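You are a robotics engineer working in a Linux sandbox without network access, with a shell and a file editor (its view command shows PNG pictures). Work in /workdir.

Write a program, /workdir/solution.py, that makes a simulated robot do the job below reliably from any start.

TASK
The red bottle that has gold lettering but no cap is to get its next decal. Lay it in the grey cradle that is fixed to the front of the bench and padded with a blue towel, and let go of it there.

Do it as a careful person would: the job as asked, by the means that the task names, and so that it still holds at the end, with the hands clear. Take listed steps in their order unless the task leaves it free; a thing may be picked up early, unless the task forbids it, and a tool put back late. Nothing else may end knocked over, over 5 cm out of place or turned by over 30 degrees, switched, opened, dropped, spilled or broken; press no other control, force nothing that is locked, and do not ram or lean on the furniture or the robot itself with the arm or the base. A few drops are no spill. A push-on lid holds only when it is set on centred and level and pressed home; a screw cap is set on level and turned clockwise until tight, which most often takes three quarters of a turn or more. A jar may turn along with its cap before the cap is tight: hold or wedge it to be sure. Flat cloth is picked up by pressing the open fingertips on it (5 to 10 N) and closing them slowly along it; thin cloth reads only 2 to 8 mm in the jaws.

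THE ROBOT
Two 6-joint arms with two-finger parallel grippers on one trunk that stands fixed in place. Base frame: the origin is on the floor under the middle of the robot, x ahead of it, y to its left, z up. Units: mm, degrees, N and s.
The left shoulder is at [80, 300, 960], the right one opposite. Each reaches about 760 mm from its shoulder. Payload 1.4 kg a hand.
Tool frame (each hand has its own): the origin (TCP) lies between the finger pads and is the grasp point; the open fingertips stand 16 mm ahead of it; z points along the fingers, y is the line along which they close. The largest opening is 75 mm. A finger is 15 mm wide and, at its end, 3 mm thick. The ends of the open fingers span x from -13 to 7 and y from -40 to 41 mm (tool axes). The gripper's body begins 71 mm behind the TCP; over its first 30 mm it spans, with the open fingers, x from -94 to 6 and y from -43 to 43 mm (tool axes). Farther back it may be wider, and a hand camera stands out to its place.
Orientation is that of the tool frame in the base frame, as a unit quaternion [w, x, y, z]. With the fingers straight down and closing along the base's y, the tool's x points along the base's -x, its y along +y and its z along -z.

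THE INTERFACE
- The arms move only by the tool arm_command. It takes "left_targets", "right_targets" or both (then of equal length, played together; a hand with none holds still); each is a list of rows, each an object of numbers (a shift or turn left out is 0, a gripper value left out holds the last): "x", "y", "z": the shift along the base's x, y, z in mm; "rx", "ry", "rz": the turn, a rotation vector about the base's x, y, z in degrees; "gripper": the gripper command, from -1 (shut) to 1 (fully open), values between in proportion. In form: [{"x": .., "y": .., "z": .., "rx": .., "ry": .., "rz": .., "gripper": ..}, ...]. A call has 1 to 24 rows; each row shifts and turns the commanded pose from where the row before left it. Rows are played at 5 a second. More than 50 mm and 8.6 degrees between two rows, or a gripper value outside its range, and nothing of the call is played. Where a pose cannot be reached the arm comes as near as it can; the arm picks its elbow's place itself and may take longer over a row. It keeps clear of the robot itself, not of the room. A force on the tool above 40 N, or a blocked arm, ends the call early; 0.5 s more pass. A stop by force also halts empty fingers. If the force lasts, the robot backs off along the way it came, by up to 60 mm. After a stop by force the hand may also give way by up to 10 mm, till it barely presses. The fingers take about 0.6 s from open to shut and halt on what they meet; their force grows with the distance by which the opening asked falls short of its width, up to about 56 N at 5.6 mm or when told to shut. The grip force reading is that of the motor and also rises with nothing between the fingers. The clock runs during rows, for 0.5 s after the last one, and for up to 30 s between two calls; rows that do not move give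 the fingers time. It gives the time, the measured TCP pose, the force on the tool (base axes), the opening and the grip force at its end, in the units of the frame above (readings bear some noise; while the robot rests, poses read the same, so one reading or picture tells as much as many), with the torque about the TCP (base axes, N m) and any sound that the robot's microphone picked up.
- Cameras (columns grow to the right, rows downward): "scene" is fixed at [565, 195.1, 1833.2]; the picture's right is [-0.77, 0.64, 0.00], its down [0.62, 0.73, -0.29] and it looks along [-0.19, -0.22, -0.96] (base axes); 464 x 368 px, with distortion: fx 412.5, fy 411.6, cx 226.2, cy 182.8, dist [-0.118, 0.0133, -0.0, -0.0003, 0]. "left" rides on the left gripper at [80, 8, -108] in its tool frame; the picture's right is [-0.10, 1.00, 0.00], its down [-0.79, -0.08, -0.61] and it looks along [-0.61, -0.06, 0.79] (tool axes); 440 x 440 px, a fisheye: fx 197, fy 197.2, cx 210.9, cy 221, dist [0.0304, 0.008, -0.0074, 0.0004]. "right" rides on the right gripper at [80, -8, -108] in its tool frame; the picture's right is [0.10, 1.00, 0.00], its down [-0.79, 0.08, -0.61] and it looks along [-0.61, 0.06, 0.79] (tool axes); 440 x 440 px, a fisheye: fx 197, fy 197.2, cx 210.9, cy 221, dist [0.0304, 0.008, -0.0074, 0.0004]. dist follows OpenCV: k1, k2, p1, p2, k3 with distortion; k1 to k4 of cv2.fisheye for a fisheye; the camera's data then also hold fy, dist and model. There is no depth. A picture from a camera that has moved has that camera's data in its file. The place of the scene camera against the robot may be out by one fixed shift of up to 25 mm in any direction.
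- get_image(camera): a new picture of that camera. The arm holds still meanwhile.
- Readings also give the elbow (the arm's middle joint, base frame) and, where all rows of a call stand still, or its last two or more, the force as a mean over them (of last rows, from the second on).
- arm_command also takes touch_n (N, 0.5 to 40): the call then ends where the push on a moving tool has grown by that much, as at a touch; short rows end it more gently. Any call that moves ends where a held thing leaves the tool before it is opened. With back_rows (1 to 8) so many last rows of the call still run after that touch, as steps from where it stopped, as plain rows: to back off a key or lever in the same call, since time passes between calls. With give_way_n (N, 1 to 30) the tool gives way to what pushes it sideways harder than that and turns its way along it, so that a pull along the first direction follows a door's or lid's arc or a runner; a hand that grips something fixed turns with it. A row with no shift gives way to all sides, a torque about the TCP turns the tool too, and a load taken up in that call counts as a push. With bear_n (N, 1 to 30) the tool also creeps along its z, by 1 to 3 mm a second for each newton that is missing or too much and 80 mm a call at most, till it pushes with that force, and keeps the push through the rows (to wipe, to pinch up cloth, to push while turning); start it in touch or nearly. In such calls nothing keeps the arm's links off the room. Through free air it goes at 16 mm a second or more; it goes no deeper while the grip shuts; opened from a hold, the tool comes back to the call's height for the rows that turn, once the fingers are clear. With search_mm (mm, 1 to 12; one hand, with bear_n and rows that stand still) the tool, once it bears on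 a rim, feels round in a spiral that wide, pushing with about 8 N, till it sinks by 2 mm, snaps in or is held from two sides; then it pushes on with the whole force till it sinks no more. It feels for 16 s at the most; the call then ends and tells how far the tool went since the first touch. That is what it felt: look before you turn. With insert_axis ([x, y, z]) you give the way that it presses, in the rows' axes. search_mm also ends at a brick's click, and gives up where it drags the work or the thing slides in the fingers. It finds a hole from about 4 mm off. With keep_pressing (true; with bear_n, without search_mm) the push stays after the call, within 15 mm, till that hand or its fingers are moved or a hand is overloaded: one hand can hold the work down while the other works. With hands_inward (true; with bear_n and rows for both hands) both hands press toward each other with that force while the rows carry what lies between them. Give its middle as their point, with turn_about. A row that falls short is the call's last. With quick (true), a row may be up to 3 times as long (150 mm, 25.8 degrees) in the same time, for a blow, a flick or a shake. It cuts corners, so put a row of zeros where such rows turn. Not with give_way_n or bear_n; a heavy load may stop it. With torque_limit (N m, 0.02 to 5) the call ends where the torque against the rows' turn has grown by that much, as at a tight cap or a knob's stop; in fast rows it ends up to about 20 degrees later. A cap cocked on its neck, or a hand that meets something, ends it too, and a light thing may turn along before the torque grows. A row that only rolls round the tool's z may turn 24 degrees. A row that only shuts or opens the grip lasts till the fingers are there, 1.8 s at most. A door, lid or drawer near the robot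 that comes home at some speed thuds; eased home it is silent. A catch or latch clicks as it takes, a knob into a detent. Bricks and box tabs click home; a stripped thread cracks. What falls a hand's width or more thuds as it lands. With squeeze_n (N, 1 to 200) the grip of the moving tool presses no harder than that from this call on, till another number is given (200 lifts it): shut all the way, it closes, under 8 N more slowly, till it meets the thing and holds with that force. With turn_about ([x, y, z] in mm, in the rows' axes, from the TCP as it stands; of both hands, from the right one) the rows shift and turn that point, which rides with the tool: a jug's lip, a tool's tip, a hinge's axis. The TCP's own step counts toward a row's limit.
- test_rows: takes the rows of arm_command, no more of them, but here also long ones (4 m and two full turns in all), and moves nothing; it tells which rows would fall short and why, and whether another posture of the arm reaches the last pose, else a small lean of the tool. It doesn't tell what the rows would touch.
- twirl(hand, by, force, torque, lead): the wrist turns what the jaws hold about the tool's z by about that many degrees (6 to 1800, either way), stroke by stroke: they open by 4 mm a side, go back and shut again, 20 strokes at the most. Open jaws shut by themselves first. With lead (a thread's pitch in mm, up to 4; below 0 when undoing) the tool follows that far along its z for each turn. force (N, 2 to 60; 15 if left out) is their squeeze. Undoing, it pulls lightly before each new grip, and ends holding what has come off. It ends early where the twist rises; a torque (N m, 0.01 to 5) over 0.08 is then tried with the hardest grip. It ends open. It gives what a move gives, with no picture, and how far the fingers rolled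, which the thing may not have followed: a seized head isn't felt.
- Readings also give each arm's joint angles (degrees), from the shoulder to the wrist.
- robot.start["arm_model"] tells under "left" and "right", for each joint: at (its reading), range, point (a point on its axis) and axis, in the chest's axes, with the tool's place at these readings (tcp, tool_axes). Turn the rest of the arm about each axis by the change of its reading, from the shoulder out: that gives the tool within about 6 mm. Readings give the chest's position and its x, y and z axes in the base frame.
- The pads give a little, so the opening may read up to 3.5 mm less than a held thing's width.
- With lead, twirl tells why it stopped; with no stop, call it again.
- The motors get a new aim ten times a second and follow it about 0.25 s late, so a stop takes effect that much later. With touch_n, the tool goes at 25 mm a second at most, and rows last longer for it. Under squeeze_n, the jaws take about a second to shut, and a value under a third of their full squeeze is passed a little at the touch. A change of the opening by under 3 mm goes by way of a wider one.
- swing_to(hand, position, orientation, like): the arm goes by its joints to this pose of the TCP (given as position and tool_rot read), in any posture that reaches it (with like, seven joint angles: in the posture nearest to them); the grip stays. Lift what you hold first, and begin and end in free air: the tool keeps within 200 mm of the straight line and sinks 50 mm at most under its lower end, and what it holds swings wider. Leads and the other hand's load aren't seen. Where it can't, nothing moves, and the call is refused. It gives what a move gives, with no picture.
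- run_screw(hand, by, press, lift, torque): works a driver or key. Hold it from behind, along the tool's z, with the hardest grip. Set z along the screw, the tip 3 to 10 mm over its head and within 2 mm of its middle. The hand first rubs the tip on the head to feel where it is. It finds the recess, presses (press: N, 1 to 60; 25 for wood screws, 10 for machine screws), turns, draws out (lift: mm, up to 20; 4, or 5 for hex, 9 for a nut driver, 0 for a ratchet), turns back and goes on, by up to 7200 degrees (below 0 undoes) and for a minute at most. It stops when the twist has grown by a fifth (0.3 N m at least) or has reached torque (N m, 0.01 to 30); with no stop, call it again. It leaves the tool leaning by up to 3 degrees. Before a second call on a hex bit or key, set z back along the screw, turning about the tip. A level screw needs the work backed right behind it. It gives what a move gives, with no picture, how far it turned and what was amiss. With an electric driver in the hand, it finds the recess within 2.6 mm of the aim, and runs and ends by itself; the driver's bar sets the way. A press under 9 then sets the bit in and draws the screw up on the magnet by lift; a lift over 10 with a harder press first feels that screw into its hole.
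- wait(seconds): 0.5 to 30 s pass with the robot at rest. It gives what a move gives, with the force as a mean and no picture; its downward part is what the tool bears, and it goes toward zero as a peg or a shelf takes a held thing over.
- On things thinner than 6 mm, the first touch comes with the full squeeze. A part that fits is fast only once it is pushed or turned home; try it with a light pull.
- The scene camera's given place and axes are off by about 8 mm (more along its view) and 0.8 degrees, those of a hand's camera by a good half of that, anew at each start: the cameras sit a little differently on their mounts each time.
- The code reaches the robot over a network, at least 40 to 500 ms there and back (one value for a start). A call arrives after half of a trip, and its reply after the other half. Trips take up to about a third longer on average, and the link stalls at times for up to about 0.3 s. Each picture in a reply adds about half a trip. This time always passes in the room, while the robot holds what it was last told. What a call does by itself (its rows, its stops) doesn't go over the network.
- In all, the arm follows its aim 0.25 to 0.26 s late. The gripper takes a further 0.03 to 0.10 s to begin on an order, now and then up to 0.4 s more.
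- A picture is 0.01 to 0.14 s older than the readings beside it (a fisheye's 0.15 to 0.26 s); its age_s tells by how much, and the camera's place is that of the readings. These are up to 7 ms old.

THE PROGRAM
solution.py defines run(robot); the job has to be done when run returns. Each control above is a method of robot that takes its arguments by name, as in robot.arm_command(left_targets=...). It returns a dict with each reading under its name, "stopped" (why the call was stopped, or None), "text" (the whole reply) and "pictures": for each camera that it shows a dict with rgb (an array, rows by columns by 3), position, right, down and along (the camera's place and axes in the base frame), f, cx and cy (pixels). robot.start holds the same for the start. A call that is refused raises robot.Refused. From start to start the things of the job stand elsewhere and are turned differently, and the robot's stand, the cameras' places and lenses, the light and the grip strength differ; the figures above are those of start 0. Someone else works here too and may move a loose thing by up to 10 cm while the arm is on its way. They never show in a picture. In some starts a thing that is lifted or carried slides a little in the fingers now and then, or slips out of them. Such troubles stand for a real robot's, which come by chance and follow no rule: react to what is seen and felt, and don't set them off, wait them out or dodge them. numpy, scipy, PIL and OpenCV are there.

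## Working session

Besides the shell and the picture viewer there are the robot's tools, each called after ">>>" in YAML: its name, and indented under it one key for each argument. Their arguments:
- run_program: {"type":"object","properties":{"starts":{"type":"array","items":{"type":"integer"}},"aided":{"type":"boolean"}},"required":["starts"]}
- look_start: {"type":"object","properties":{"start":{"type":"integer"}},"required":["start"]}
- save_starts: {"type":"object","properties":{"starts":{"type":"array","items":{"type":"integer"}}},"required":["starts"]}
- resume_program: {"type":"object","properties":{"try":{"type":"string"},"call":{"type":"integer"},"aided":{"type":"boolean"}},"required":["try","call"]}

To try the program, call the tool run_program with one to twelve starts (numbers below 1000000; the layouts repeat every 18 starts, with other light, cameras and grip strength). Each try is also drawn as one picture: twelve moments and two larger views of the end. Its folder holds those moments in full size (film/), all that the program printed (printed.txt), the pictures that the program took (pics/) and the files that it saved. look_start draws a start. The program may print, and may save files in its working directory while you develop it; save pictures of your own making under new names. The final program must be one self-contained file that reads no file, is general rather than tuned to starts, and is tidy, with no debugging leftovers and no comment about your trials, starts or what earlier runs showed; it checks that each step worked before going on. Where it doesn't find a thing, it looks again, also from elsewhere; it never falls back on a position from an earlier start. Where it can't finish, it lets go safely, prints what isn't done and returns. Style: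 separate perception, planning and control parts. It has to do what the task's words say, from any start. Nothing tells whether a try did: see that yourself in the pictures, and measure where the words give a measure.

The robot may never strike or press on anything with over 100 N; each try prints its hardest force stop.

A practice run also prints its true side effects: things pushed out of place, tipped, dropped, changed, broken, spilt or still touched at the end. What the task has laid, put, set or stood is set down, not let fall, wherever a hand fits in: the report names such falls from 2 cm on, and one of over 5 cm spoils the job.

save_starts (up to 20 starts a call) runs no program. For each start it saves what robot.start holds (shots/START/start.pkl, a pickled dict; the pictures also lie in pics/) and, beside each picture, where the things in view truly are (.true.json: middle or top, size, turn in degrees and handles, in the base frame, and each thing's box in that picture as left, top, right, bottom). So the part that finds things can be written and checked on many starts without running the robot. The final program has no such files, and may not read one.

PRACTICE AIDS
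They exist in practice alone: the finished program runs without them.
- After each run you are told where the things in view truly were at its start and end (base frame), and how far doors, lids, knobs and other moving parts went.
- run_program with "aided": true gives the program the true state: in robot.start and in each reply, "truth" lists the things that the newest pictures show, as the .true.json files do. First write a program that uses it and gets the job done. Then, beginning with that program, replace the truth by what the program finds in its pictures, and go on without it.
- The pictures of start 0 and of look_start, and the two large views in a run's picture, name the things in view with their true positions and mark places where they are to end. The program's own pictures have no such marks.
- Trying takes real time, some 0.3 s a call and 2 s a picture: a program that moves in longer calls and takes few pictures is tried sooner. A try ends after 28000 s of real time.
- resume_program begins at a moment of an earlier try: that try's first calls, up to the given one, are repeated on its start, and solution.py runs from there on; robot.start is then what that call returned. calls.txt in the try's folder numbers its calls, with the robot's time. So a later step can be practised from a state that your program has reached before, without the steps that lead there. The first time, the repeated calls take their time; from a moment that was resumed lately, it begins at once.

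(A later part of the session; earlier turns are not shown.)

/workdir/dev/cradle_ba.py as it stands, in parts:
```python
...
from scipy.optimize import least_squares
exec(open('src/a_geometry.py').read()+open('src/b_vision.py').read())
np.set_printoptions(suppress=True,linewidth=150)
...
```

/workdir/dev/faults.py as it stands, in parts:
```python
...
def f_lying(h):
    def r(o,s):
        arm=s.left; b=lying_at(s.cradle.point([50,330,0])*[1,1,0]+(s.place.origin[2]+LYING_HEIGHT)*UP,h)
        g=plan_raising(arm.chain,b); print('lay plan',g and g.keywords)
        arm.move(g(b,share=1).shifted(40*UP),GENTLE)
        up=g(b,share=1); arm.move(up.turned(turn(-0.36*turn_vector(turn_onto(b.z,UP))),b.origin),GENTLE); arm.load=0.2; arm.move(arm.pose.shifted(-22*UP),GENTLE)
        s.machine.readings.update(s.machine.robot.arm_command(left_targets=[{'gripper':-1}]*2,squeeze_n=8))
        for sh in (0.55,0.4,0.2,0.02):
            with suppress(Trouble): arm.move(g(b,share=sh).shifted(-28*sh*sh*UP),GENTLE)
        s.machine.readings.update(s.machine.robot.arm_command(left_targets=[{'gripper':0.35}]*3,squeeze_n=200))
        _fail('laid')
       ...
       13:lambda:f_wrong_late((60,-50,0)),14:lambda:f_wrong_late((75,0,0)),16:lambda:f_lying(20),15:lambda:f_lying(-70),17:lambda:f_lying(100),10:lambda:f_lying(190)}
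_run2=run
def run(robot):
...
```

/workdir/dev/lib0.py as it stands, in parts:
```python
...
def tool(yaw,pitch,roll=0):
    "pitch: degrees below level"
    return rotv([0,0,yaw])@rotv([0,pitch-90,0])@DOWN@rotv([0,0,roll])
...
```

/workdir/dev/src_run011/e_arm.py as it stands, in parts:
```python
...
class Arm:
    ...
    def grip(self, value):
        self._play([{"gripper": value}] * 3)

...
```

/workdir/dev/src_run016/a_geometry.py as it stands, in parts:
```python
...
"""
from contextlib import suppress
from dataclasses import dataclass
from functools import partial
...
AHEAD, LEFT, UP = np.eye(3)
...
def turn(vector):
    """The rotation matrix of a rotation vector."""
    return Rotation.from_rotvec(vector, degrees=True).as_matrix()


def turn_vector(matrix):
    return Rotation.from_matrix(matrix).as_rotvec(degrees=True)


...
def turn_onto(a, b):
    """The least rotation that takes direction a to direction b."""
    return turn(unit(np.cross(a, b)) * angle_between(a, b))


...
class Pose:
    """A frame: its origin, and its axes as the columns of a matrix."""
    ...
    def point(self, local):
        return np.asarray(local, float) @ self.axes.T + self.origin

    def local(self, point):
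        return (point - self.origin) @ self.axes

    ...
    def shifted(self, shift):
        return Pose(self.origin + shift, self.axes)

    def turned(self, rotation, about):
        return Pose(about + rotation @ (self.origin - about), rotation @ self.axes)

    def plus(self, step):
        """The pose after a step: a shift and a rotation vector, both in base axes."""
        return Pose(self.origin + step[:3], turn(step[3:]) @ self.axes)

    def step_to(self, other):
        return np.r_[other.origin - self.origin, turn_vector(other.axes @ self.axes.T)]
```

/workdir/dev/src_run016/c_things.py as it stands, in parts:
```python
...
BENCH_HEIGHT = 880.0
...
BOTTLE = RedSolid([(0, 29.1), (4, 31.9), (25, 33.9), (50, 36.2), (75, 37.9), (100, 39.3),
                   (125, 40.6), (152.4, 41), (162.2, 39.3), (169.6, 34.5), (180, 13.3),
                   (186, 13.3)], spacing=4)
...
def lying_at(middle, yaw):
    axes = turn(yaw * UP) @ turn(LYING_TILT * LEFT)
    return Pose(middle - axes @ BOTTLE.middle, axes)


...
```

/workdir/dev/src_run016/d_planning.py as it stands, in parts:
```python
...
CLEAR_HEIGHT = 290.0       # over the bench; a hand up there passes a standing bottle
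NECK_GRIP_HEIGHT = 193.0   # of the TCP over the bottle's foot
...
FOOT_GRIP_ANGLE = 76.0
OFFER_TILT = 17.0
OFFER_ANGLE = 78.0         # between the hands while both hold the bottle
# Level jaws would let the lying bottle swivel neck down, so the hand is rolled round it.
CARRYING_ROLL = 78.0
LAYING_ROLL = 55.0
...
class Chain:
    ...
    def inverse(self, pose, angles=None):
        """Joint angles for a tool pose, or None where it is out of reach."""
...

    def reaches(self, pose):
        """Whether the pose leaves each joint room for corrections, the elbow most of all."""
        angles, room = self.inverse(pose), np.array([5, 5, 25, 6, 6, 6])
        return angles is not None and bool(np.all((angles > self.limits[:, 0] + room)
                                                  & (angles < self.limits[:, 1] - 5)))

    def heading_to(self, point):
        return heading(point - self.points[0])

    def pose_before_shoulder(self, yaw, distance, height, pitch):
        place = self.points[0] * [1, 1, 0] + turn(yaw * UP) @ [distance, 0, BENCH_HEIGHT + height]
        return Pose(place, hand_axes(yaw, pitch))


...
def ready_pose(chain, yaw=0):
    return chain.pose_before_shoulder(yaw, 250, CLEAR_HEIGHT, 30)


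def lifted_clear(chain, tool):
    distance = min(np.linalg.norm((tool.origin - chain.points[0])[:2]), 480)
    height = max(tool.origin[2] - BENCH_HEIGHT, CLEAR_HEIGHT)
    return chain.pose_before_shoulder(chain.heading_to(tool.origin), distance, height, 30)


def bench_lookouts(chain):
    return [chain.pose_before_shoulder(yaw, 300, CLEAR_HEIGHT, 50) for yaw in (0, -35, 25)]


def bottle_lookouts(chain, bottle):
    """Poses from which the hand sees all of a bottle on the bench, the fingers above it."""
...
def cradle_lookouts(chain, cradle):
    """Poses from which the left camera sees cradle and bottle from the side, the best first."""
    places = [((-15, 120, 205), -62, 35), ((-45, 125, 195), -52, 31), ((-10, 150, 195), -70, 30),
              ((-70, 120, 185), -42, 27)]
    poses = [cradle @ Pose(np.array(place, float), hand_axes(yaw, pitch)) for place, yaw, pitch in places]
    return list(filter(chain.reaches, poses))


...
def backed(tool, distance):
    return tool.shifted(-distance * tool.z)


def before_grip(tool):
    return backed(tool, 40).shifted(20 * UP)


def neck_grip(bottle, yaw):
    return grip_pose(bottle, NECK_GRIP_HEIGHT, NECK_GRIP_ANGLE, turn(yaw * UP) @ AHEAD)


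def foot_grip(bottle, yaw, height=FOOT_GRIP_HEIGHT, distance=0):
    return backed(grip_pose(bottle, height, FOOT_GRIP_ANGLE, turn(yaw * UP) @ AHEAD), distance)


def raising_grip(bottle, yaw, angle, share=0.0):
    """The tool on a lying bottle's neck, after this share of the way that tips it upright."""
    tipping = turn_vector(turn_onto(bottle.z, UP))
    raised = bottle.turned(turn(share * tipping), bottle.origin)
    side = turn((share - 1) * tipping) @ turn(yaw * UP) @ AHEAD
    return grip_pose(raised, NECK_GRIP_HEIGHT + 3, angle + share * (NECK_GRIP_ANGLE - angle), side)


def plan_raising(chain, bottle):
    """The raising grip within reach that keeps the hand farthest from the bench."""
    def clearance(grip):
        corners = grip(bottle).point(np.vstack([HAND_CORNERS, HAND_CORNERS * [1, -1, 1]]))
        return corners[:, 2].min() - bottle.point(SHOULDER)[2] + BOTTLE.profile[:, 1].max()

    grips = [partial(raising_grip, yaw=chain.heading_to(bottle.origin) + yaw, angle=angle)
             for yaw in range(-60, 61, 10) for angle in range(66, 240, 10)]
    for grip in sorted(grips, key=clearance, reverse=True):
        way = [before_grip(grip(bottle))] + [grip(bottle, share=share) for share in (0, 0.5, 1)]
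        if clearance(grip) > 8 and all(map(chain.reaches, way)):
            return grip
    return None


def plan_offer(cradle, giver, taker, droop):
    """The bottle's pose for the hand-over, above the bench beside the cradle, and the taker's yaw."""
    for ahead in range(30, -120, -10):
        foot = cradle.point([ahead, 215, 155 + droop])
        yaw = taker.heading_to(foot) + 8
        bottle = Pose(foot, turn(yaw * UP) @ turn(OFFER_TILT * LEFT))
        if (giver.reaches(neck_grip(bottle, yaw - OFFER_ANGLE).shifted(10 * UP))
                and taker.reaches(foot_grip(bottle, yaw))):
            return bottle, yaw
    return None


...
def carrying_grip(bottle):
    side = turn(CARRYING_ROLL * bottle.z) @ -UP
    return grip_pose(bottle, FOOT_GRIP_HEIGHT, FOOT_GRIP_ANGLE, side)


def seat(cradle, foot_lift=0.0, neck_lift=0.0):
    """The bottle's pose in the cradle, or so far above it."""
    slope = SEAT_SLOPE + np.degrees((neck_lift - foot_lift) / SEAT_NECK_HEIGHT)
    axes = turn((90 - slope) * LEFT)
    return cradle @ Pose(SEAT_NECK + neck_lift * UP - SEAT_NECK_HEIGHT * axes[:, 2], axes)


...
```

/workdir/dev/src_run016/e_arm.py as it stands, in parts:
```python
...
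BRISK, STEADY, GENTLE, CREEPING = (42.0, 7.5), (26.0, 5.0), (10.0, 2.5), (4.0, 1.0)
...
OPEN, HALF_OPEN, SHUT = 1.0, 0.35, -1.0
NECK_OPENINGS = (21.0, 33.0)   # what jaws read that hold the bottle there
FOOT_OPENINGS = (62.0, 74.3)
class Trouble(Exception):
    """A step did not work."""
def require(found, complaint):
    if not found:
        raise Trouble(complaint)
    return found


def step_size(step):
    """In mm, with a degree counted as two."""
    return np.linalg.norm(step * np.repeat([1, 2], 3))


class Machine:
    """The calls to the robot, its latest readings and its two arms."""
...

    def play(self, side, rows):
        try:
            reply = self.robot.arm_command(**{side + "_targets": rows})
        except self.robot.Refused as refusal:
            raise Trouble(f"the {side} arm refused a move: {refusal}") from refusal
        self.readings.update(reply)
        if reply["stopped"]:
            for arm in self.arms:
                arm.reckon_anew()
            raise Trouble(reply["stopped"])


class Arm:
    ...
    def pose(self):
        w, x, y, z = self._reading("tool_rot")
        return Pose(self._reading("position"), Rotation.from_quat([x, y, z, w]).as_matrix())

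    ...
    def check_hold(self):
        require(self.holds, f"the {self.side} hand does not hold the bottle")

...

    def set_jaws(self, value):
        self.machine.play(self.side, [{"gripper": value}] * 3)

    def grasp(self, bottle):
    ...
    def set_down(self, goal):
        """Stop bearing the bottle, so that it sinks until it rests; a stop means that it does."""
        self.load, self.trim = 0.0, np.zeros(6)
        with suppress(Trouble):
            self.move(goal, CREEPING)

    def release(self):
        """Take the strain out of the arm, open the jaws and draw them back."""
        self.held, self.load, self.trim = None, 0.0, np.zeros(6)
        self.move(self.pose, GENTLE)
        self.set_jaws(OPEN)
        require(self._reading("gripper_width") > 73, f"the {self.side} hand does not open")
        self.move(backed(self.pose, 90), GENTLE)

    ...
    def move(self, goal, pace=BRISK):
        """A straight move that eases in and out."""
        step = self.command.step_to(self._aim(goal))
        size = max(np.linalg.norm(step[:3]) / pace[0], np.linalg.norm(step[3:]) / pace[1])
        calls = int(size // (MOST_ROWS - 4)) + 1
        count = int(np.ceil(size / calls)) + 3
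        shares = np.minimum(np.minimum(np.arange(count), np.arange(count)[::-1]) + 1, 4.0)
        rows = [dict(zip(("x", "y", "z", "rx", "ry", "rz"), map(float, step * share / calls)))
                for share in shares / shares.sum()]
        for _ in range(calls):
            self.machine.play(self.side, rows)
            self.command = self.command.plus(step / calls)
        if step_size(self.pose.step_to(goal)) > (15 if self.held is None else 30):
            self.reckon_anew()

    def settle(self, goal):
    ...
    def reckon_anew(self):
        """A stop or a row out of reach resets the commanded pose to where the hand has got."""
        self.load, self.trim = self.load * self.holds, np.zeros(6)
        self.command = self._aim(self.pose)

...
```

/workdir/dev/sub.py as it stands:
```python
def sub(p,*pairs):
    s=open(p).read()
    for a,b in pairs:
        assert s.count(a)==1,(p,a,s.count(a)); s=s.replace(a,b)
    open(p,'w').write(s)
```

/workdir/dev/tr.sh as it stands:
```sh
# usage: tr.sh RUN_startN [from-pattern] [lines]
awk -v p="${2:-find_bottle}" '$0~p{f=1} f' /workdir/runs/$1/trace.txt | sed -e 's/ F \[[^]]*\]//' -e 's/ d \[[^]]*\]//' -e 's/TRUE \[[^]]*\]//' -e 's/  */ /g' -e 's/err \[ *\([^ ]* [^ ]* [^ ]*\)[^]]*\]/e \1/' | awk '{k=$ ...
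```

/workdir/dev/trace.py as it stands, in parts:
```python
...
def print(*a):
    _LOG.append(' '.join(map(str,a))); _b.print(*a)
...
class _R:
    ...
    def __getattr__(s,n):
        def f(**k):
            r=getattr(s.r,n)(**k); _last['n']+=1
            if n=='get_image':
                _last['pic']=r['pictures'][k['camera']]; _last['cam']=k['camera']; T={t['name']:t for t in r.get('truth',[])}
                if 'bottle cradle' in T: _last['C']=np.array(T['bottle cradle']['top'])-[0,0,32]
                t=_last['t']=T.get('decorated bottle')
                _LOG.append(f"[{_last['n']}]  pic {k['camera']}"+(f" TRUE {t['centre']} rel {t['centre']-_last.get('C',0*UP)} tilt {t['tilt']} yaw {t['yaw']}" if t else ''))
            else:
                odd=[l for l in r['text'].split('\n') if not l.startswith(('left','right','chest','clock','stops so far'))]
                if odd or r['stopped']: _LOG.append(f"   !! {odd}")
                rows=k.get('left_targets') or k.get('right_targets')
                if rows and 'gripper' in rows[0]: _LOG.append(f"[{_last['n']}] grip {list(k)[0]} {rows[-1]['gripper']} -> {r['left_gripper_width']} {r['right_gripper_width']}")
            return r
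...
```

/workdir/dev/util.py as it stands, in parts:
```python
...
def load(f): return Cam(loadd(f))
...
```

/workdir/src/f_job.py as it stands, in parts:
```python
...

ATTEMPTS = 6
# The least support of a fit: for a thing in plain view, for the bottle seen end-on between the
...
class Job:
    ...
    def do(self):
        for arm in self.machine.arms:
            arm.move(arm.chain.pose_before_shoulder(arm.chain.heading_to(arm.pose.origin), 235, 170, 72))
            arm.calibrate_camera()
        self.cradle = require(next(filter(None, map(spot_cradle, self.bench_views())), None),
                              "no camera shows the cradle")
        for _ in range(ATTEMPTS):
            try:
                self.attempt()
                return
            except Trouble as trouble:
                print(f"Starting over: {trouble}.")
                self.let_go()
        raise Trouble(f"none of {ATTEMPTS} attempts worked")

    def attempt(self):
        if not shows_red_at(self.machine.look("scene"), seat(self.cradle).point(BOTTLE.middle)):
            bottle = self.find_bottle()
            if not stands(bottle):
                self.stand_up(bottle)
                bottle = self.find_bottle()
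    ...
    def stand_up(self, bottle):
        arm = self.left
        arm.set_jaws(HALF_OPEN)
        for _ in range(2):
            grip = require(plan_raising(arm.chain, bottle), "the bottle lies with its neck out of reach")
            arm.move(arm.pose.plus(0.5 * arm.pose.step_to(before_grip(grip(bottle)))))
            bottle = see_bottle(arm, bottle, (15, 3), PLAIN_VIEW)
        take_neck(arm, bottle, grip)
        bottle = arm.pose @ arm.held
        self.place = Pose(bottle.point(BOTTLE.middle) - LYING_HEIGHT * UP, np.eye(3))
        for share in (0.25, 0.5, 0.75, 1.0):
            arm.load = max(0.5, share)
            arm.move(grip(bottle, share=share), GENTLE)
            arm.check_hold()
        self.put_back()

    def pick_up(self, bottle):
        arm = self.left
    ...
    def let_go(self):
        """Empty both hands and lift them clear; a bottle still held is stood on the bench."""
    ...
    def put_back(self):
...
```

```bash
cd /workdir && python3 - <<'E'
import sys; sys.path.insert(0,'dev')
from sub import sub
sub('src/d_planning.py',
('OFFER_TILT = 17.0\n','OFFER_HEIGHT = 180.0       # of the foot over the bench\nOFFER_TILT = 9.0\n'),
('''    def reaches(self, pose):
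        """Whether the pose leaves each joint room for corrections, the elbow most of all."""
        angles, room = self.inverse(pose), np.array([5, 5, 25, 6, 6, 6])
''','''    def reaches(self, pose, elbow_bend=25):
        """Whether the pose leaves each joint room for corrections, the elbow most of all."""
        angles, room = self.inverse(pose), np.array([5, 5, elbow_bend, 6, 6, 6])
'''),
('''    for ahead in range(30, -120, -10):
        foot = cradle.point([ahead, 215, 155 + droop])
''','''    for nearer in range(0, 150, 10):
        foot = cradle.point([30 - nearer, 215 - nearer / 3, OFFER_HEIGHT + droop])
'''),
('taker.reaches(foot_grip(bottle, yaw))','taker.reaches(foot_grip(bottle, yaw), elbow_bend=64)'))
E
cat > dev/e11.py <<'E'
import sys,pickle,numpy as np
exec(''.join(open(f'/workdir/src/{n}.py').read() for n in 'a_geometry b_vision c_things d_planning e_arm f_job'.split()))
np.set_printoptions(suppress=True,precision=0,linewidth=200)
class R: start=pickle.load(open('/workdir/shots/0/start.pkl','rb'))
m=Machine(R); L,Rr=m.arms
for cx,cy in [(400,-130),(425,-56),(475,-56),(525,-6),(550,15),(575,-56),(600,-30)]:
    cr=Pose(np.array([cx,cy,880.]),np.eye(3))
    b,yaw=plan_offer(cr,L.chain,Rr.chain,20)
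    t0=foot_grip(b,yaw); held=t0.inverse()@b
    g=carrying_grip(seat(cr,75,72)); s=t0.step_to(g)
    ng=neck_grip(b,yaw-OFFER_ANGLE)
    print((cx,cy),'foot',cr.local(b.origin),'R',Rr.chain.inverse(t0),'R95',Rr.chain.inverse(foot_grip(b,yaw,25,95)),'L',L.chain.inverse(ng),'Lback',L.chain.inverse(backed(ng,90)))
    print('    cam',[cr.local(foot_grip(b,yaw,h,d).point([100,0,-130])) for h,d in ((25,95),(5,42),(2,0))],'swivel',[round(float(np.cross((t0.plus(s*t)@held).z,-UP)@t0.plus(s*t).axes[:,1]),2) for t in np.linspace(0,1,6)],
      'carry cam z',[round(cr.local(t0.plus(s*t).point([100,0,-130]))[2]) for t in np.linspace(0,1,6)])
E
python3 dev/e11.py
```

```text
(400, -130) foot [ 30. 215. 200.] R [ 43.   9. 114. -38.  79.   1.] R95 [ 39. -10. 137. -43.  75.   1.] L [24.  2. 61. 46. 88.  9.] Lback [ 23. -10.  62.  56.  87.   8.]
    cam [array([-94.,  44., 105.]), array([-65.,  84.,  90.]), array([-41., 117.,  91.])] swivel [0.16, 0.22, 0.26, 0.27, 0.25, 0.2] carry cam z [124, 118, 117, 119, 124, 129]
(425, -56) foot [ 30. 215. 200.] R [ 46.  24.  95. -34.  79.   1.] R95 [ 43.   6. 122. -43.  76.   1.] L [10.  1. 61. 46. 77.  5.] Lback [ 5. -9. 61. 57. 72.  3.]
    cam [array([-84.,  37., 105.]), array([-57.,  79.,  90.]), array([-35., 114.,  91.])] swivel [0.16, 0.22, 0.25, 0.26, 0.24, 0.2] carry cam z [124, 117, 116, 118, 123, 129]
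(475, -56) foot [ 30. 215. 200.] R [ 43.  31.  84. -30.  79.   1.] R95 [ 40.  13. 114. -42.  77.   1.] L [ 8. 15. 44. 50. 72.  3.] Lback [ 1.  3. 50. 58. 66.  1.]
    cam [array([-95.,  44., 105.]), array([-65.,  84.,  90.]), array([-41., 118.,  91.])] swivel [0.16, 0.22, 0.26, 0.27, 0.25, 0.2] carry cam z [124, 118, 117, 119, 124, 129]
(525, -6) foot [-10. 202. 200.] R [ 45.  39.  71. -25.  79.   1.] R95 [ 42.  19. 105. -40.  77.   1.] L [ 2. 17. 42. 51. 68.  1.] Lback [-5.  5. 47. 59. 61. -2.]
    cam [array([-130.,   27.,  105.]), array([-102.,   68.,   90.]), array([-78., 102.,  91.])] swivel [0.16, 0.22, 0.26, 0.26, 0.25, 0.2] carry cam z [124, 117, 116, 119, 123, 129]
(550, 15) foot [-40. 192. 200.] R [ 46.  40.  69. -24.  80.   1.] R95 [ 43.  20. 104. -39.  77.   1.] L [ 0. 15. 45. 51. 67.  1.] Lback [-7.  4. 48. 59. 60. -2.]
    cam [array([-157.,   16.,  105.]), array([-130.,   57.,   90.]), array([-107.,   91.,   91.])] swivel [0.16, 0.22, 0.25, 0.26, 0.24, 0.2] carry cam z [124, 117, 116, 118, 123, 129]
(575, -56) foot [-70. 182. 200.] R [ 41.  26.  92. -33.  79.   1.] R95 [ 38.   8. 120. -43.  76.   1.] L [12. 18. 41. 51. 74.  4.] Lback [ 7.  4. 48. 57. 69.  2.]
    cam [array([-201.,   16.,  105.]), array([-170.,   55.,   90.]), array([-145.,   87.,   91.])] swivel [0.16, 0.23, 0.27, 0.27, 0.25, 0.2] carry cam z [124, 118, 117, 120, 124, 129]
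(600, -30) foot [-90. 175. 200.] R [ 42.  30.  86. -31.  79.   1.] R95 [ 39.  11. 116. -42.  77.   1.] L [ 9. 18. 40. 51. 72.  3.] Lback [ 3.  5. 48. 58. 67.  1.]
    cam [array([-218.,    7.,  105.]), array([-188.,   46.,   90.]), array([-163.,   79.,   91.])] swivel [0.16, 0.22, 0.26, 0.27, 0.25, 0.2] carry cam z [124, 118, 117, 120, 124, 129]
```

```bash
cd /workdir && cat > dev/e12.py <<'E'
import sys,pickle,numpy as np
exec(''.join(open(f'/workdir/src/{n}.py').read() for n in 'a_geometry b_vision c_things d_planning e_arm f_job'.split()))
np.set_printoptions(suppress=True,precision=0,linewidth=200)
class R: start=pickle.load(open('/workdir/shots/0/start.pkl','rb'))
m=Machine(R); L,Rr=m.arms
ch=L.chain
def reach(j3):
    a=ch.home.copy(); a[2]=j3
    fr=Pose(np.zeros(3),np.eye(3)).turned(turn(ch.axes[2]*(j3-ch.home[2])),ch.points[2]); d=fr.point(ch.points[3])-ch.points[1]; return np.hypot(d[0],d[2])
print({j:round(reach(j)) for j in (2,10,15,20,27,35,40,45,50,55,60,66,75)})
def j3(c,p):
    a=c.inverse(p); return -1 if a is None else round(a[2])
for tilt,h in ((17,155),(13,160)):
  print(tilt,h)
  for cx,cy in [(525,-6),(575,-56),(595,-36)]:
    cr=Pose(np.array([cx,cy,880.]),np.eye(3))
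    for aside in (185,215,245):
        row=[]
        for ahead in (30,0,-30,-60,-90):
            foot=cr.point([ahead,aside,h+20]); yaw=Rr.chain.heading_to(foot)+8
            b=Pose(foot, turn(yaw * UP) @ turn(tilt * LEFT))
            row.append((j3(L.chain,neck_grip(b,yaw-OFFER_ANGLE)),j3(Rr.chain,foot_grip(b,yaw))))
        print('  ',(cx,cy),aside,row)
E
python3 dev/e12.py
```

```text
{2: 513, 10: 516, 15: 516, 20: 515, 27: 513, 35: 507, 40: 503, 45: 497, 50: 491, 55: 483, 60: 475, 66: 464, 75: 444}
17 155
   (525, -6) 185 [(-1, 57), (44, 67), (58, 76), (68, 83), (75, 90)]
   (525, -6) 215 [(-1, 43), (44, 56), (58, 66), (68, 75), (75, 82)]
   (525, -6) 245 [(-1, -1), (43, 41), (57, 55), (67, 64), (75, 72)]
   (575, -56) 185 [(-1, 54), (-1, 66), (-1, 76), (46, 84), (59, 91)]
   (575, -56) 215 [(-1, 41), (-1, 56), (24, 67), (48, 76), (61, 84)]
   (575, -56) 245 [(-1, -1), (-1, 43), (28, 57), (49, 67), (61, 76)]
   (595, -36) 185 [(-1, 31), (-1, 51), (-1, 64), (34, 73), (52, 82)]
   (595, -36) 215 [(-1, -1), (-1, 35), (-1, 53), (37, 64), (54, 73)]
   (595, -36) 245 [(-1, -1), (-1, -1), (-1, 36), (38, 52), (54, 63)]
13 160
   (525, -6) 185 [(-1, 62), (45, 72), (58, 80), (67, 87), (74, 93)]
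   (525, -6) 215 [(16, 50), (46, 62), (58, 71), (67, 79), (74, 85)]
   (525, -6) 245 [(-1, 30), (46, 49), (58, 60), (67, 69), (74, 76)]
   (575, -56) 185 [(-1, 60), (-1, 71), (20, 80), (46, 88), (59, 95)]
   (575, -56) 215 [(-1, 48), (-1, 62), (28, 72), (49, 80), (60, 88)]
   (575, -56) 245 [(-1, 29), (-1, 50), (32, 62), (50, 72), (62, 80)]
   (595, -36) 185 [(-1, 41), (-1, 57), (-1, 68), (36, 78), (53, 85)]
   (595, -36) 215 [(-1, -1), (-1, 44), (-1, 58), (39, 69), (54, 77)]
   (595, -36) 245 [(-1, -1), (-1, -1), (-1, 45), (40, 58), (55, 68)]
```

```bash
cd /workdir && python3 - <<'E'
import sys; sys.path.insert(0,'dev')
from sub import sub
sub('src/d_planning.py',
('OFFER_HEIGHT = 180.0 ','OFFER_HEIGHT = 168.0 '),('OFFER_TILT = 9.0','OFFER_TILT = 13.0'),
('elbow_bend=25','elbow_bend=42'),('elbow_bend=64','elbow_bend=62'),
('''    for nearer in range(0, 150, 10):
        foot = cradle.point([30 - nearer, 215 - nearer / 3, OFFER_HEIGHT + droop])
''','''    for ahead in range(30, -120, -10):
        foot = cradle.point([ahead, 215, OFFER_HEIGHT + droop])
'''))
sub('src/e_arm.py',
('NECK_OPENINGS = (21','''FULL_SQUEEZE = 200
LOOSE_SQUEEZE = 12             # holds the neck, but lets the bottle swing down by its weight
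NECK_OPENINGS = (21'''),
('''    def play(self, side, rows):
        try:
            reply = self.robot.arm_command(**{side + "_targets": rows})
''','''    def play(self, side, rows, **options):
        """Gives whether all rows were within reach."""
        try:
            reply = self.robot.arm_command(**{side + "_targets": rows}, **options)
'''),
('''            raise Trouble(reply["stopped"])
''','''            raise Trouble(reply["stopped"])
        return "out of reach" not in reply["text"]
'''),
('''    def set_jaws(self, value):
        self.machine.play(self.side, [{"gripper": value}] * 3)
''','''    def set_jaws(self, value, squeeze=FULL_SQUEEZE):
        self.machine.play(self.side, [{"gripper": value}] * 3, squeeze_n=squeeze)
'''),
('''        """Stop bearing the bottle, so that it sinks until it rests; a stop means that it does."""
        self.load, self.trim = 0.0, np.zeros(6)
        with suppress(Trouble):
            self.move(goal, CREEPING)
''','''        """Stop bearing the bottle and go lower until it rests: the hand then no longer sags."""
        self.load, self.trim = 0.0, np.zeros(6)
        for depth in (0, 15, 30, 45):
            lowered = goal.shifted(-depth * UP)
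            self.move(lowered, CREEPING)
            if self.pose.origin[2] > lowered.origin[2] - 9:
                return
        raise Trouble("the bottle finds nothing to rest on")
'''),
('''            self.machine.play(self.side, rows)
            self.command = self.command.plus(step / calls)
        if step_size(self.pose.step_to(goal)) > (15 if self.held is None else 30):
            self.reckon_anew()
''','''            if not self.machine.play(self.side, rows):
                self.reckon_anew()
                require(step_size(self.pose.step_to(goal)) < 30, f"the {self.side} arm does not reach far enough")
                return
            self.command = self.command.plus(step / calls)
'''))
sub('src/a_geometry.py',('from contextlib import suppress\n',''))
sub('src/f_job.py',
('''            try:
                self.attempt()
                return
            except Trouble as trouble:
                print(f"Starting over: {trouble}.")
                self.let_go()
        raise''','''            try:
                self.let_go()
                self.attempt()
                return
            except Trouble as trouble:
                print(f"Setback: {trouble}.")
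        self.let_go()
        raise'''),
('ATTEMPTS = 6','ATTEMPTS = 8'),
('''        for share in (0.25, 0.5, 0.75, 1.0):
''','''        arm.set_jaws(SHUT, LOOSE_SQUEEZE)
        for share in (0.25, 0.5, 0.75, 1.0):
'''),
('''            arm.check_hold()
        self.put_back()
''','''            arm.check_hold()
        arm.set_jaws(SHUT)
        self.put_back()
'''))
E
sed -i 's/^# ---- dev fault injection.*/&\nfrom contextlib import suppress/' dev/faults.py
sed -i "s/if not l.startswith(('left','right','chest','clock','stops so far'))\]/if 'out of reach' in l or not l.startswith(('left','right','chest','clock','stops so far'))]/" dev/trace.py; grep -n "odd=" dev/trace.py | cut -c1-150
```

```text
57:                odd=[l for l in r['text'].split('\n') if 'out of reach' in l or not l.startswith(('left','right','chest','clock','stops so far'))]
```

```bash
cd /workdir && python3 - <<'E'
import sys; sys.path.insert(0,'dev')
from sub import sub
sub('src/d_planning.py',
('''def plan_raising(''','''def hanging_from(tool):
    """The pose, in the tool frame, of a bottle that hangs freely by its neck."""
    return tool.inverse() @ Pose(tool.origin - NECK_GRIP_HEIGHT * UP, np.eye(3))


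def plan_raising('''))
sub('src/f_job.py',
('''            arm.load = max(0.5, share)
            arm.move(grip(bottle, share=share), GENTLE)
''','''            tool = grip(bottle, share=share)
            arm.held, arm.load = hanging_from(tool), max(0.5, share)
            arm.move(tool, GENTLE)
'''))
E
cat dev/model.txt > dev/resume.py; cat >> dev/resume.py <<'E'
_run3=run
def run(robot):
    robot.start["arm_model"]=_MODEL; _run3(robot)
E
sh dev/build.sh dev/resume.py
```

```text
(no output)
```

>>> resume_program:
  try: "016_start206"
  call: 54

```text
start 206: the program ran to its end; ended at 134 s after 39 calls; force stops 0; side effects: work bottle was dropped, not set down; picture: runs/023_start206/film.png
truly, at the start (base frame, mm): decorated bottle middle [498.0, 260.0, 982.0], turned -3.0 degrees; bottle cradle top [475.0, -106.0, 912.0], turned -90.0 degrees; gold stripe decal middle [391.0, -292.0, 880.0], its own corners [[391.0, -187.0, 880.0], [384.0, -398.0, 880.0], [391.0, -398.0, 880.0], [398.0, -187.0, 880.0]], 100% lying open; small rubber squeegee middle [427.0, -227.0, 883.0], turned -180.0 degrees; blue towel middle [405.0, -97.0, 914.0], its own corners [[453.0, -33.0, 905.0], [455.0, -162.0, 914.0], [452.0, -154.0, 923.0], [445.0, -25.0, 911.0]], 51% lying open; band decal sheet middle [566.0, -339.0, 923.0], its own corners [[449.0, -233.0, 922.0], [433.0, -422.0, 923.0], [682.0, -444.0, 923.0], [698.0, -255.0, 923.0]], 100% lying open; band decal sheet middle [566.0, -346.0, 922.0], its own corners [[444.0, -248.0, 922.0], [439.0, -438.0, 923.0], [688.0, -444.0, 923.0], [693.0, -254.0, 923.0]], 100% lying open; beige tub middle [578.0, -383.0, 899.0], turned -90.0 degrees; black tray middle [608.0, -356.0, 917.0], turned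 -90.0 degrees; large rubber squeegee middle [549.0, 99.0, 883.0], turned -76.0 degrees; bottle swab middle [556.0, 399.0, 886.0], turned 15.0 degrees; sponge middle [440.0, 600.0, 896.0]; wipe sachet middle [619.0, 456.0, 882.0]; drinking flask middle [575.0, 515.0, 989.0], turned -90.0 degrees; stripe decal sheet middle [675.0, -358.0, 922.0], its own corners [[589.0, -250.0, 922.0], [601.0, -475.0, 922.0], [761.0, -466.0, 922.0], [749.0, -242.0, 922.0]], 100% lying open; lid middle [575.0, 515.0, 1090.0], turned -90.0 degrees
truly, at the end (base frame, mm): bottle cradle top [475.0, -106.0, 912.0], turned -90.0 degrees; gold stripe decal middle [391.0, -292.0, 880.0], its own corners [[391.0, -187.0, 880.0], [384.0, -398.0, 880.0], [391.0, -398.0, 880.0], [398.0, -187.0, 880.0]], 100% lying open; small rubber squeegee middle [427.0, -227.0, 883.0], turned -180.0 degrees; lid middle [575.0, 515.0, 1090.0], turned -90.0 degrees; blue towel middle [404.0, -97.0, 914.0], its own corners [[453.0, -34.0, 904.0], [455.0, -162.0, 914.0], [452.0, -155.0, 923.0], [442.0, -25.0, 911.0]], 51% lying open; band decal sheet middle [566.0, -339.0, 923.0], its own corners [[449.0, -233.0, 922.0], [433.0, -422.0, 923.0], [682.0, -444.0, 923.0], [698.0, -255.0, 923.0]], 100% lying open; band decal sheet middle [566.0, -346.0, 922.0], its own corners [[444.0, -248.0, 922.0], [439.0, -438.0, 923.0], [688.0, -444.0, 923.0], [693.0, -254.0, 923.0]], 100% lying open; beige tub middle [578.0, -383.0, 899.0], turned -90.0 degrees; drinking flask middle [575.0, 515.0, 989.0], turned -90.0 degrees; black tray middle [608.0, -356.0, 917.0], turned -90.0 degrees; sponge middle [440.0, 600.0, 896.0]; seal decal middle [648.0, -184.0, 936.0], its own corners [[625.0, -178.0, 937.0], [642.0, -207.0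, 936.0], [671.0, -190.0, 937.0], [654.0, -161.0, 936.0]], 100% lying open
Setback: no lettered red bottle without a cap is within reach.
Setback: the left arm does not reach far enough.
Setback: the left arm does not reach far enough.
Setback: the left arm does not reach far enough.
Setback: the left arm does not reach far enough.
Setback: the left arm does not reach far enough.
Setback: the left arm does not reach far enough.
Setback: the left arm does not reach far enough.
Not done: the bottle is not known to lie in the cradle, since the left arm does not reach far enough.
```

```bash
cd /workdir && sh dev/tr.sh 023_start206 . 42; python3 -c "
from PIL import Image
im=Image.open('runs/023_start206/film.png'); im.crop((0,0,1280,600)).save('dev/m1.png')"
```

```text
[1] 89.8 l to [ 295. 301. 1050.] e -1.5 -0.3 -2.3 w 74.3 0.2 load 0.0
[2] 92.2 l to [ 310. 300. 1170.] e -2.8 -0.6 -2.4 w 74.3 0.1 load 0.0
 fit#0 FINGERS 0.88 
[4] 94.9 r to [ 292. -339. 1050.] e -1.7 -0.3 1. w 74.9 0.1 load 0.0
[5] 97.2 r to [ 310. -300. 1170.] e -3.3 0. 1. w 74.9 0.0 load 0.0
 fit#1 FINGERS 0.91 
 >> let_go
 >> find_bottle
 fit#2 Xchoose 0.73 c [ 710.9 -535.3 1011.6] tilt 0.6 hd -35
 fit#3 Xchoose 0.48 c [ 617.9 -1135.6 898.2] tilt 86.7 hd -127
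[10] 99.9 l to [ 360. 300. 1170.] e 1.2 -0.4 -0.8 w 74.3 0.1 load 0.0
 fit#4 Xchoose 0.67 c [ 807.6 -450.1 1024.3] tilt 85.0 hd 132 | h 967.2 off [ 143.7 -108.8 -32. ] alpha -137.9 side 42.5
[12] 102.4 l to [ 306. 128. 1170.] e -0.3 -3.3 -1.1 w 74.3 0.0 load 0.0
 fit#5 Xchoose 0.75 c [ 699.8 -579.6 911.7] tilt 93.2 hd 116 | h 892.0 off [167. 30.4 253.7] alpha -126.4 side 27.1
[14] 105.8 l to [ 332. 427. 1170.] e -1.6 0.4 -1.2 w 74.3 0.0 load 0.0
Setback: no lettered red bottle without a cap is within reach.
 >> let_go
[16] 107.3 l to [ 330. 427. 1169.] e -0.2 -0.5 -3. w 74.3 0.0 load 0.0
[17] grip left_targets 1.0 -> 74.3 74.9
 !! ['left hand out of reach, approached as far as the arm can: row 8 (row 8: joint 4 at its end (1 is at the shoulder); short by 5.0 mm and 0.0 degrees)']
[18] 110.7 l to [ 278. 401. 1234.] e 17.4 8.4 -24.1 w 74.3 0.0 load 0.0 UNREACH
Setback: the left arm does not reach far enough.
 >> let_go
[19] 111.9 l to [ 295. 410. 1210.] e 0.2 -0.2 0. w 74.3 0.1 load 0.0
[20] grip left_targets 1.0 -> 74.3 74.9
 !! ['left hand out of reach, approached as far as the arm can: row 2 (row 2: joint 4 at its end (1 is at the shoulder); short by 6.0 mm and 0.0 degrees)']
[21] 114.1 l to [ 242. 384. 1278.] e 53.2 25.3 -67.8 w 74.3 0.1 load 0.0 UNREACH
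Setback: the left arm does not reach far enough.
 >> let_go
[22] 115.2 l to [ 295. 409. 1210.] e 0. 0. 0. w 74.3 0.0 load 0.0
[23] grip left_targets 1.0 -> 74.3 74.9
 !! ['left hand out of reach, approached as far as the arm can: row 2 (row 2: joint 4 at its end (1 is at the shoulder); short by 5.0 mm and 0.0 degrees)']
[24] 117.4 l to [ 242. 384. 1278.] e 51. 24.6 -66. w 74.3 0.0 load 0.0 UNREACH
Setback: the left arm does not reach far enough.
 >> let_go
[25] 118.6 l to [ 293. 408. 1212.] e -0.1 0. 0. w 74.3 0.0 load 0.0
[26] grip left_targets 1.0 -> 74.3 74.9
 !! ['left hand out of reach, approached as far as the arm can: row 2 (row 2: joint 4 at its end (1 is at the shoulder); short by 5.0 mm and 0.0 degrees)']
[27] 120.8 l to [ 239. 382. 1280.] e 53.6 25.3 -67.6 w 74.3 0.0 load 0.0 UNREACH
Setback: the left arm does not reach far enough.
 >> let_go
[28] 122.0 l to [ 293. 408. 1212.] e -0.2 -0.4 0.3 w 74.3 0.0 load 0.0
```

View /workdir/dev/m1.png

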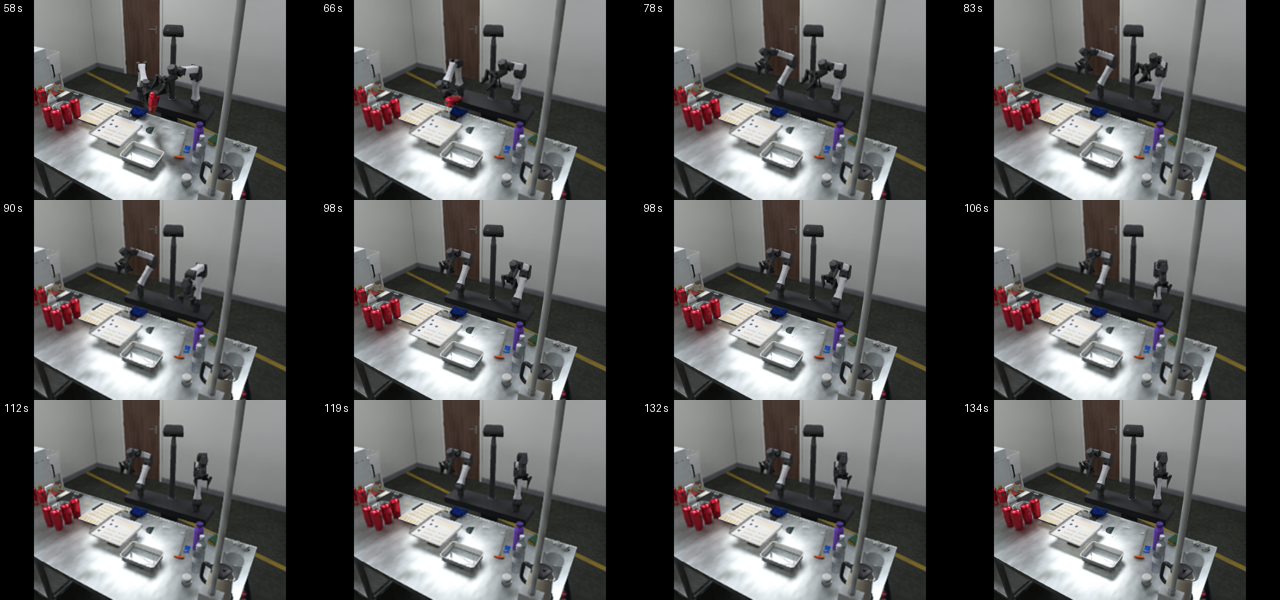

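```bash
cd /workdir && python3 -c "
from PIL import Image
import glob
a=Image.open(glob.glob('runs/023_start206/film/01*')[0]); b=Image.open(sorted(glob.glob('runs/021_start206/film/*'))[-1]); print(a.size)
m=Image.new('RGB',(1120,560))
for k,i in enumerate((a,b)): m.paste(i.crop((190,110,330,250)).resize((560,560),Image.LANCZOS),(560*k,0))
m.save('dev/m1.png')"; sed -n 42,48p runs/023_start206/calls.txt
```

```text
(640, 400)
42 58.2 s arm_command
43 61.4 s arm_command
44 65.6 s arm_command
45 66.7 s arm_command
46 68.5 s arm_command
47 71.7 s arm_command
48 75.6 s arm_command
```

View /workdir/dev/m1.png

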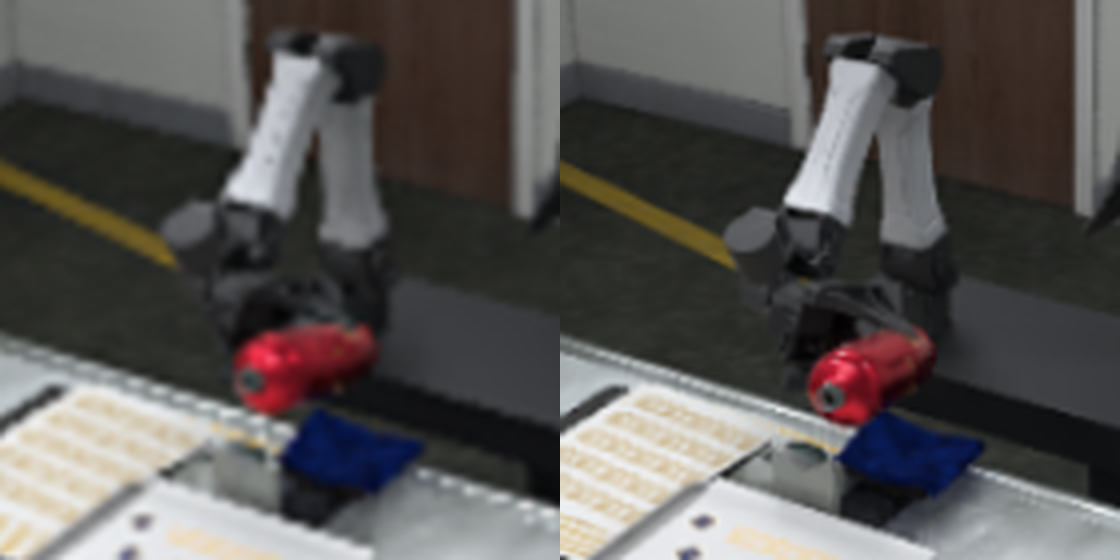

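```bash
cd /workdir && python3 - <<'E'
import sys; sys.path.insert(0,'dev')
from sub import sub
sub('src/d_planning.py',
('''def before_grip(''','''def drawn_back(chain, tool):
    """The open hand backed off the bottle, as far as the arm reaches."""
    poses = (backed(tool, distance) for distance in (90, 70, 50, 30))
    return next((pose for pose in poses if chain.inverse(pose) is not None), tool)


def before_grip('''))
sub('src/e_arm.py',('self.move(backed(self.pose, 90), GENTLE)','self.move(drawn_back(self.chain, self.pose), GENTLE)'))
E
cat > dev/paths.py <<'E'
import sys,pickle,numpy as np,collections
exec(''.join(open(f'/workdir/src/{n}.py').read() for n in 'a_geometry b_vision c_things d_planning e_arm f_job'.split()))
np.set_printoptions(suppress=True,precision=0,linewidth=200)
class R: start=pickle.load(open('/workdir/shots/0/start.pkl','rb'))
m=Machine(R); L,Rr=[a.chain for a in m.arms]
worst=collections.defaultdict(lambda:(99,None)); bad=collections.defaultdict(list)
def walk(ch,seq,tag):
    p=seq[0][1]; a=ch.inverse(p)
    for n,g in seq[1:]:
        s=p.step_to(g)
        for t in np.linspace(0,1,7)[1:]:
            b=ch.inverse(p.plus(s*t),a)
            if b is None: bad[n].append(tag); break
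            a=b; lo=ch.limits[:,0].copy(); lo[2]=20; mg=np.minimum(a-lo,ch.limits[:,1]-a)
            if mg.min()<worst[n][0]: worst[n]=(round(mg.min()),int(mg.argmin())+1,tag)
        p=g
def home(ch,p,n): d=drawn_back(ch,p); return [(n+' back',d),(n+' up',lifted_clear(ch,d)),(n+' ready',ready_pose(ch))]
rng=np.random.default_rng(0); N=0; lost=0
for cx,cy in [(425,-106),(425,-56),(475,-106),(475,-56),(525,-56),(525,-6),(575,-56)]*4:
    cx+=int(rng.uniform(-30,30)); cy+=int(rng.uniform(-30,30)); cr=Pose(np.array([cx,cy,880.]),np.eye(3))
    b=Pose(cr.point([rng.uniform(-90,200),rng.uniform(180,450),15]),np.eye(3)); tag=(cx,cy,*b.origin[:2].astype(int).tolist())
    g=neck_grip(b,L.heading_to(b.origin)); o,yaw=plan_offer(cr,L,Rr,rng.uniform(0,35)); og=neck_grip(o,yaw-OFFER_ANGLE)
    lk=bottle_lookouts(L,b); cl=cradle_lookouts(L,cr)
    if not lk or len(cl)<2: print('lookouts',tag,len(lk),len(cl))
    walk(L,[('',ready_pose(L))]+[('look',l) for l in lk[:1]]+[('before',before_grip(g)),('grip',g),('lift',g.shifted(70*UP)),('offer',og),('off back',backed(og,90))]+[('clook',l) for l in cl+cl[:1]]+[('l up',lifted_clear(L,cl[0])),('l ready',ready_pose(L))],tag)
    walk(L,[('',og),('putback',g.shifted(50*UP)),('putback',g)]+home(L,g,'pb'),tag)
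    for p in lk+cl+bench_lookouts(L)+[og,backed(og,90)]: walk(L,[('',p)]+home(L,p,'Lany'),tag)
    c=carrying_grip(seat(cr)); lay=c.turned(turn((LAYING_ROLL-CARRYING_ROLL)*seat(cr).z),c.origin); hov=carrying_grip(seat(cr,75,72)); fg=foot_grip(o,yaw)
    walk(Rr,[('',ready_pose(Rr)),('r95',foot_grip(o,yaw,25,95)),('r42',foot_grip(o,yaw,5,42)),('rg',fg),('carry',hov),('lay',lay),('r back90',backed(lay,90)),('r up',lifted_clear(Rr,backed(lay,90))),('r ready',ready_pose(Rr))],tag)
    walk(Rr,[('',hov),('hb up',hov.shifted(70*UP)),('hb',fg)]+home(Rr,fg,'hb'),tag)
    for p in (hov,backed(lay,90),foot_grip(o,yaw,25,95)): walk(Rr,[('',p)]+home(Rr,p,'Rany'),tag)
    for k in range(3):
        h=int(rng.uniform(0,360)); y=lying_at(cr.point([rng.uniform(-40,130),rng.uniform(150,400),40]),h); t2=(*y.point(BOTTLE.middle)[:2].astype(int).tolist(),h)
        gr=plan_raising(L,y); N+=1
        if gr is None: lost+=1; bad['noplan'].append(t2); continue
        walk(L,[('',ready_pose(L)),('ylook',bottle_lookouts(L,y)[0]),('ybefore',before_grip(gr(y)))]+[('raise',gr(y,share=s)) for s in (0,.25,.5,.75,1)],t2)
        walk(L,[('',gr(y))]+home(L,gr(y),'y'),t2)
print({k:v[:2] for k,v in worst.items()})
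for k,v in bad.items(): print('BAD',k,len(v),v[:14])
print(N,lost)
E
time python3 dev/paths.py
```

```text
lookouts (575, -41, 750, 267) 0 3
{'look': (26, 4), 'before': (25, 3), 'grip': (6, 3), 'lift': (-1, 3), 'offer': (18, 3), 'off back': (28, 4), 'clook': (24, 3), 'l up': (35, 3), 'l ready': (34, 4), 'putback': (15, 3), 'pb back': (20, 3), 'pb up': (25, 4), 'pb ready': (26, 4), 'Lany back': (1, 4), 'Lany up': (-3, 3), 'Lany ready': (2, 4), 'r95': (41, 3), 'r42': (45, 4), 'rg': (45, 3), 'carry': (17, 5), 'lay': (20, 5), 'r back90': (31, 5), 'r up': (38, 4), 'r ready': (34, 4), 'hb up': (17, 5), 'hb': (27, 5), 'hb back': (47, 3), 'hb ready': (34, 4), 'Rany back': (6, 5), 'Rany up': (16, 5), 'Rany ready': (30, 4), 'ylook': (26, 4), 'ybefore': (12, 4), 'raise': (14, 4), 'y back': (3, 4), 'y up': (16, 4), 'y ready': (31, 4)}
BAD Lany up 37 [(433, -119, 354, 65), (433, -119, 354, 65), (438, -75, 598, 251), (480, -65, 503, 355), (523, -39, 499, 155), (532, 19, 569, 456), (448, -87, 497, 155), (448, -87, 497, 155), (438, -85, 567, 233), (438, -85, 567, 233), (498, -122, 444, 135), (498, -122, 444, 135), (478, -51, 634, 168), (478, -51, 634, 168)]
BAD noplan 14 [(597, 160, 107), (545, 137, 339), (687, 349, 262), (676, 353, 5), (621, 120, 225), (637, 299, 175), (669, 375, 240), (680, 246, 32), (591, 75, 182), (634, 307, 31), (653, 364, 152), (491, 148, 339), (631, 299, 112), (678, 279, 245)]
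BAD Lany ready 1 [(406, -62, 334, 313)]
BAD lift 1 [(575, -41, 750, 267)]
BAD offer 1 [(575, -41, 750, 267)]
BAD putback 2 [(575, -41, 750, 267), (575, -41, 750, 267)]
84 14
real	0m40.048s
user	0m39.958s
sys	0m0.066s
```

```bash
cd /workdir && python3 - <<'E'
import sys; sys.path.insert(0,'dev')
from sub import sub
sub('src/d_planning.py',
('def reaches(self, pose, elbow_bend=42)','def reaches(self, pose, elbow_bend=28)'),
('giver.reaches(neck_grip(bottle, yaw - OFFER_ANGLE).shifted(10 * UP))','giver.reaches(neck_grip(bottle, yaw - OFFER_ANGLE), elbow_bend=45)'),
('''    distance = min(np.linalg.norm((tool.origin - chain.points[0])[:2]), 480)
    height = max(tool.origin[2] - BENCH_HEIGHT, CLEAR_HEIGHT)
    return chain.pose_before_shoulder(chain.heading_to(tool.origin), distance, height, 30)
''','''    yaw, distance = chain.heading_to(tool.origin), np.linalg.norm((tool.origin - chain.points[0])[:2])
    height = max(tool.origin[2] - BENCH_HEIGHT, CLEAR_HEIGHT)
    poses = (chain.pose_before_shoulder(yaw, distance - nearer, height, 30) for nearer in range(0, 200, 20))
    return next(filter(partial(chain.reaches, elbow_bend=45), poses), tool)
'''),
('''    """The tool on a lying bottle's neck, after this share of the way that tips it upright."""
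    tipping = turn_vector(turn_onto(bottle.z, UP))
    raised = bottle.turned(turn(share * tipping), bottle.origin)
''','''    """The tool on a lying bottle's neck, after this share of the way to upright over its middle."""
    tipping = turn_vector(turn_onto(bottle.z, UP))
    raised = bottle.turned(turn(share * tipping), bottle.origin).shifted(share * bottle.axes @ BOTTLE.middle)
'''))
sub('dev/faults.py',
("        g=plan_raising(arm.chain,b); print('lay plan',g and g.keywords)\n","        g0=plan_raising(arm.chain,b); print('lay plan',g0 and g0.keywords)\n        g=lambda b,share: g0(b,share=share).shifted(-share*b.axes@BOTTLE.middle)\n"),
("_run2=run","_PLAN.update({5:lambda:f_lying(140),3:lambda:f_lying(-130),2:f_both})\n_run2=run"),
("s.cradle.point([50,330,0])","s.cradle.point([20,300,0])"))
E
python3 dev/paths.py; sh dev/build.sh dev/faults.py
```

```text
lookouts (575, -41, 750, 267) 0 4
{'look': (26, 4), 'before': (25, 3), 'grip': (6, 3), 'lift': (-1, 3), 'offer': (17, 3), 'off back': (27, 4), 'clook': (19, 3), 'l up': (26, 3), 'l ready': (34, 4), 'putback': (11, 3), 'pb back': (20, 3), 'pb up': (25, 4), 'pb ready': (26, 4), 'Lany back': (1, 4), 'Lany up': (6, 4), 'Lany ready': (12, 4), 'r95': (41, 3), 'r42': (45, 4), 'rg': (45, 3), 'carry': (17, 5), 'lay': (20, 5), 'r back90': (31, 5), 'r up': (38, 4), 'r ready': (34, 4), 'hb up': (17, 5), 'hb': (27, 5), 'hb back': (47, 3), 'hb ready': (34, 4), 'Rany back': (6, 5), 'Rany up': (16, 5), 'Rany ready': (30, 4), 'ylook': (26, 4), 'ybefore': (5, 4), 'raise': (-4, 3), 'y back': (2, 4), 'y up': (12, 4), 'y ready': (31, 4)}
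BAD noplan 7 [(545, 137, 339), (676, 353, 5), (669, 375, 240), (680, 246, 32), (634, 307, 31), (491, 148, 339), (678, 279, 245)]
BAD raise 2 [(609, 248, 327), (609, 248, 327)]
BAD Lany ready 1 [(406, -62, 334, 313)]
BAD lift 1 [(575, -41, 750, 267)]
BAD offer 1 [(575, -41, 750, 267)]
BAD putback 2 [(575, -41, 750, 267), (575, -41, 750, 267)]
84 7
```

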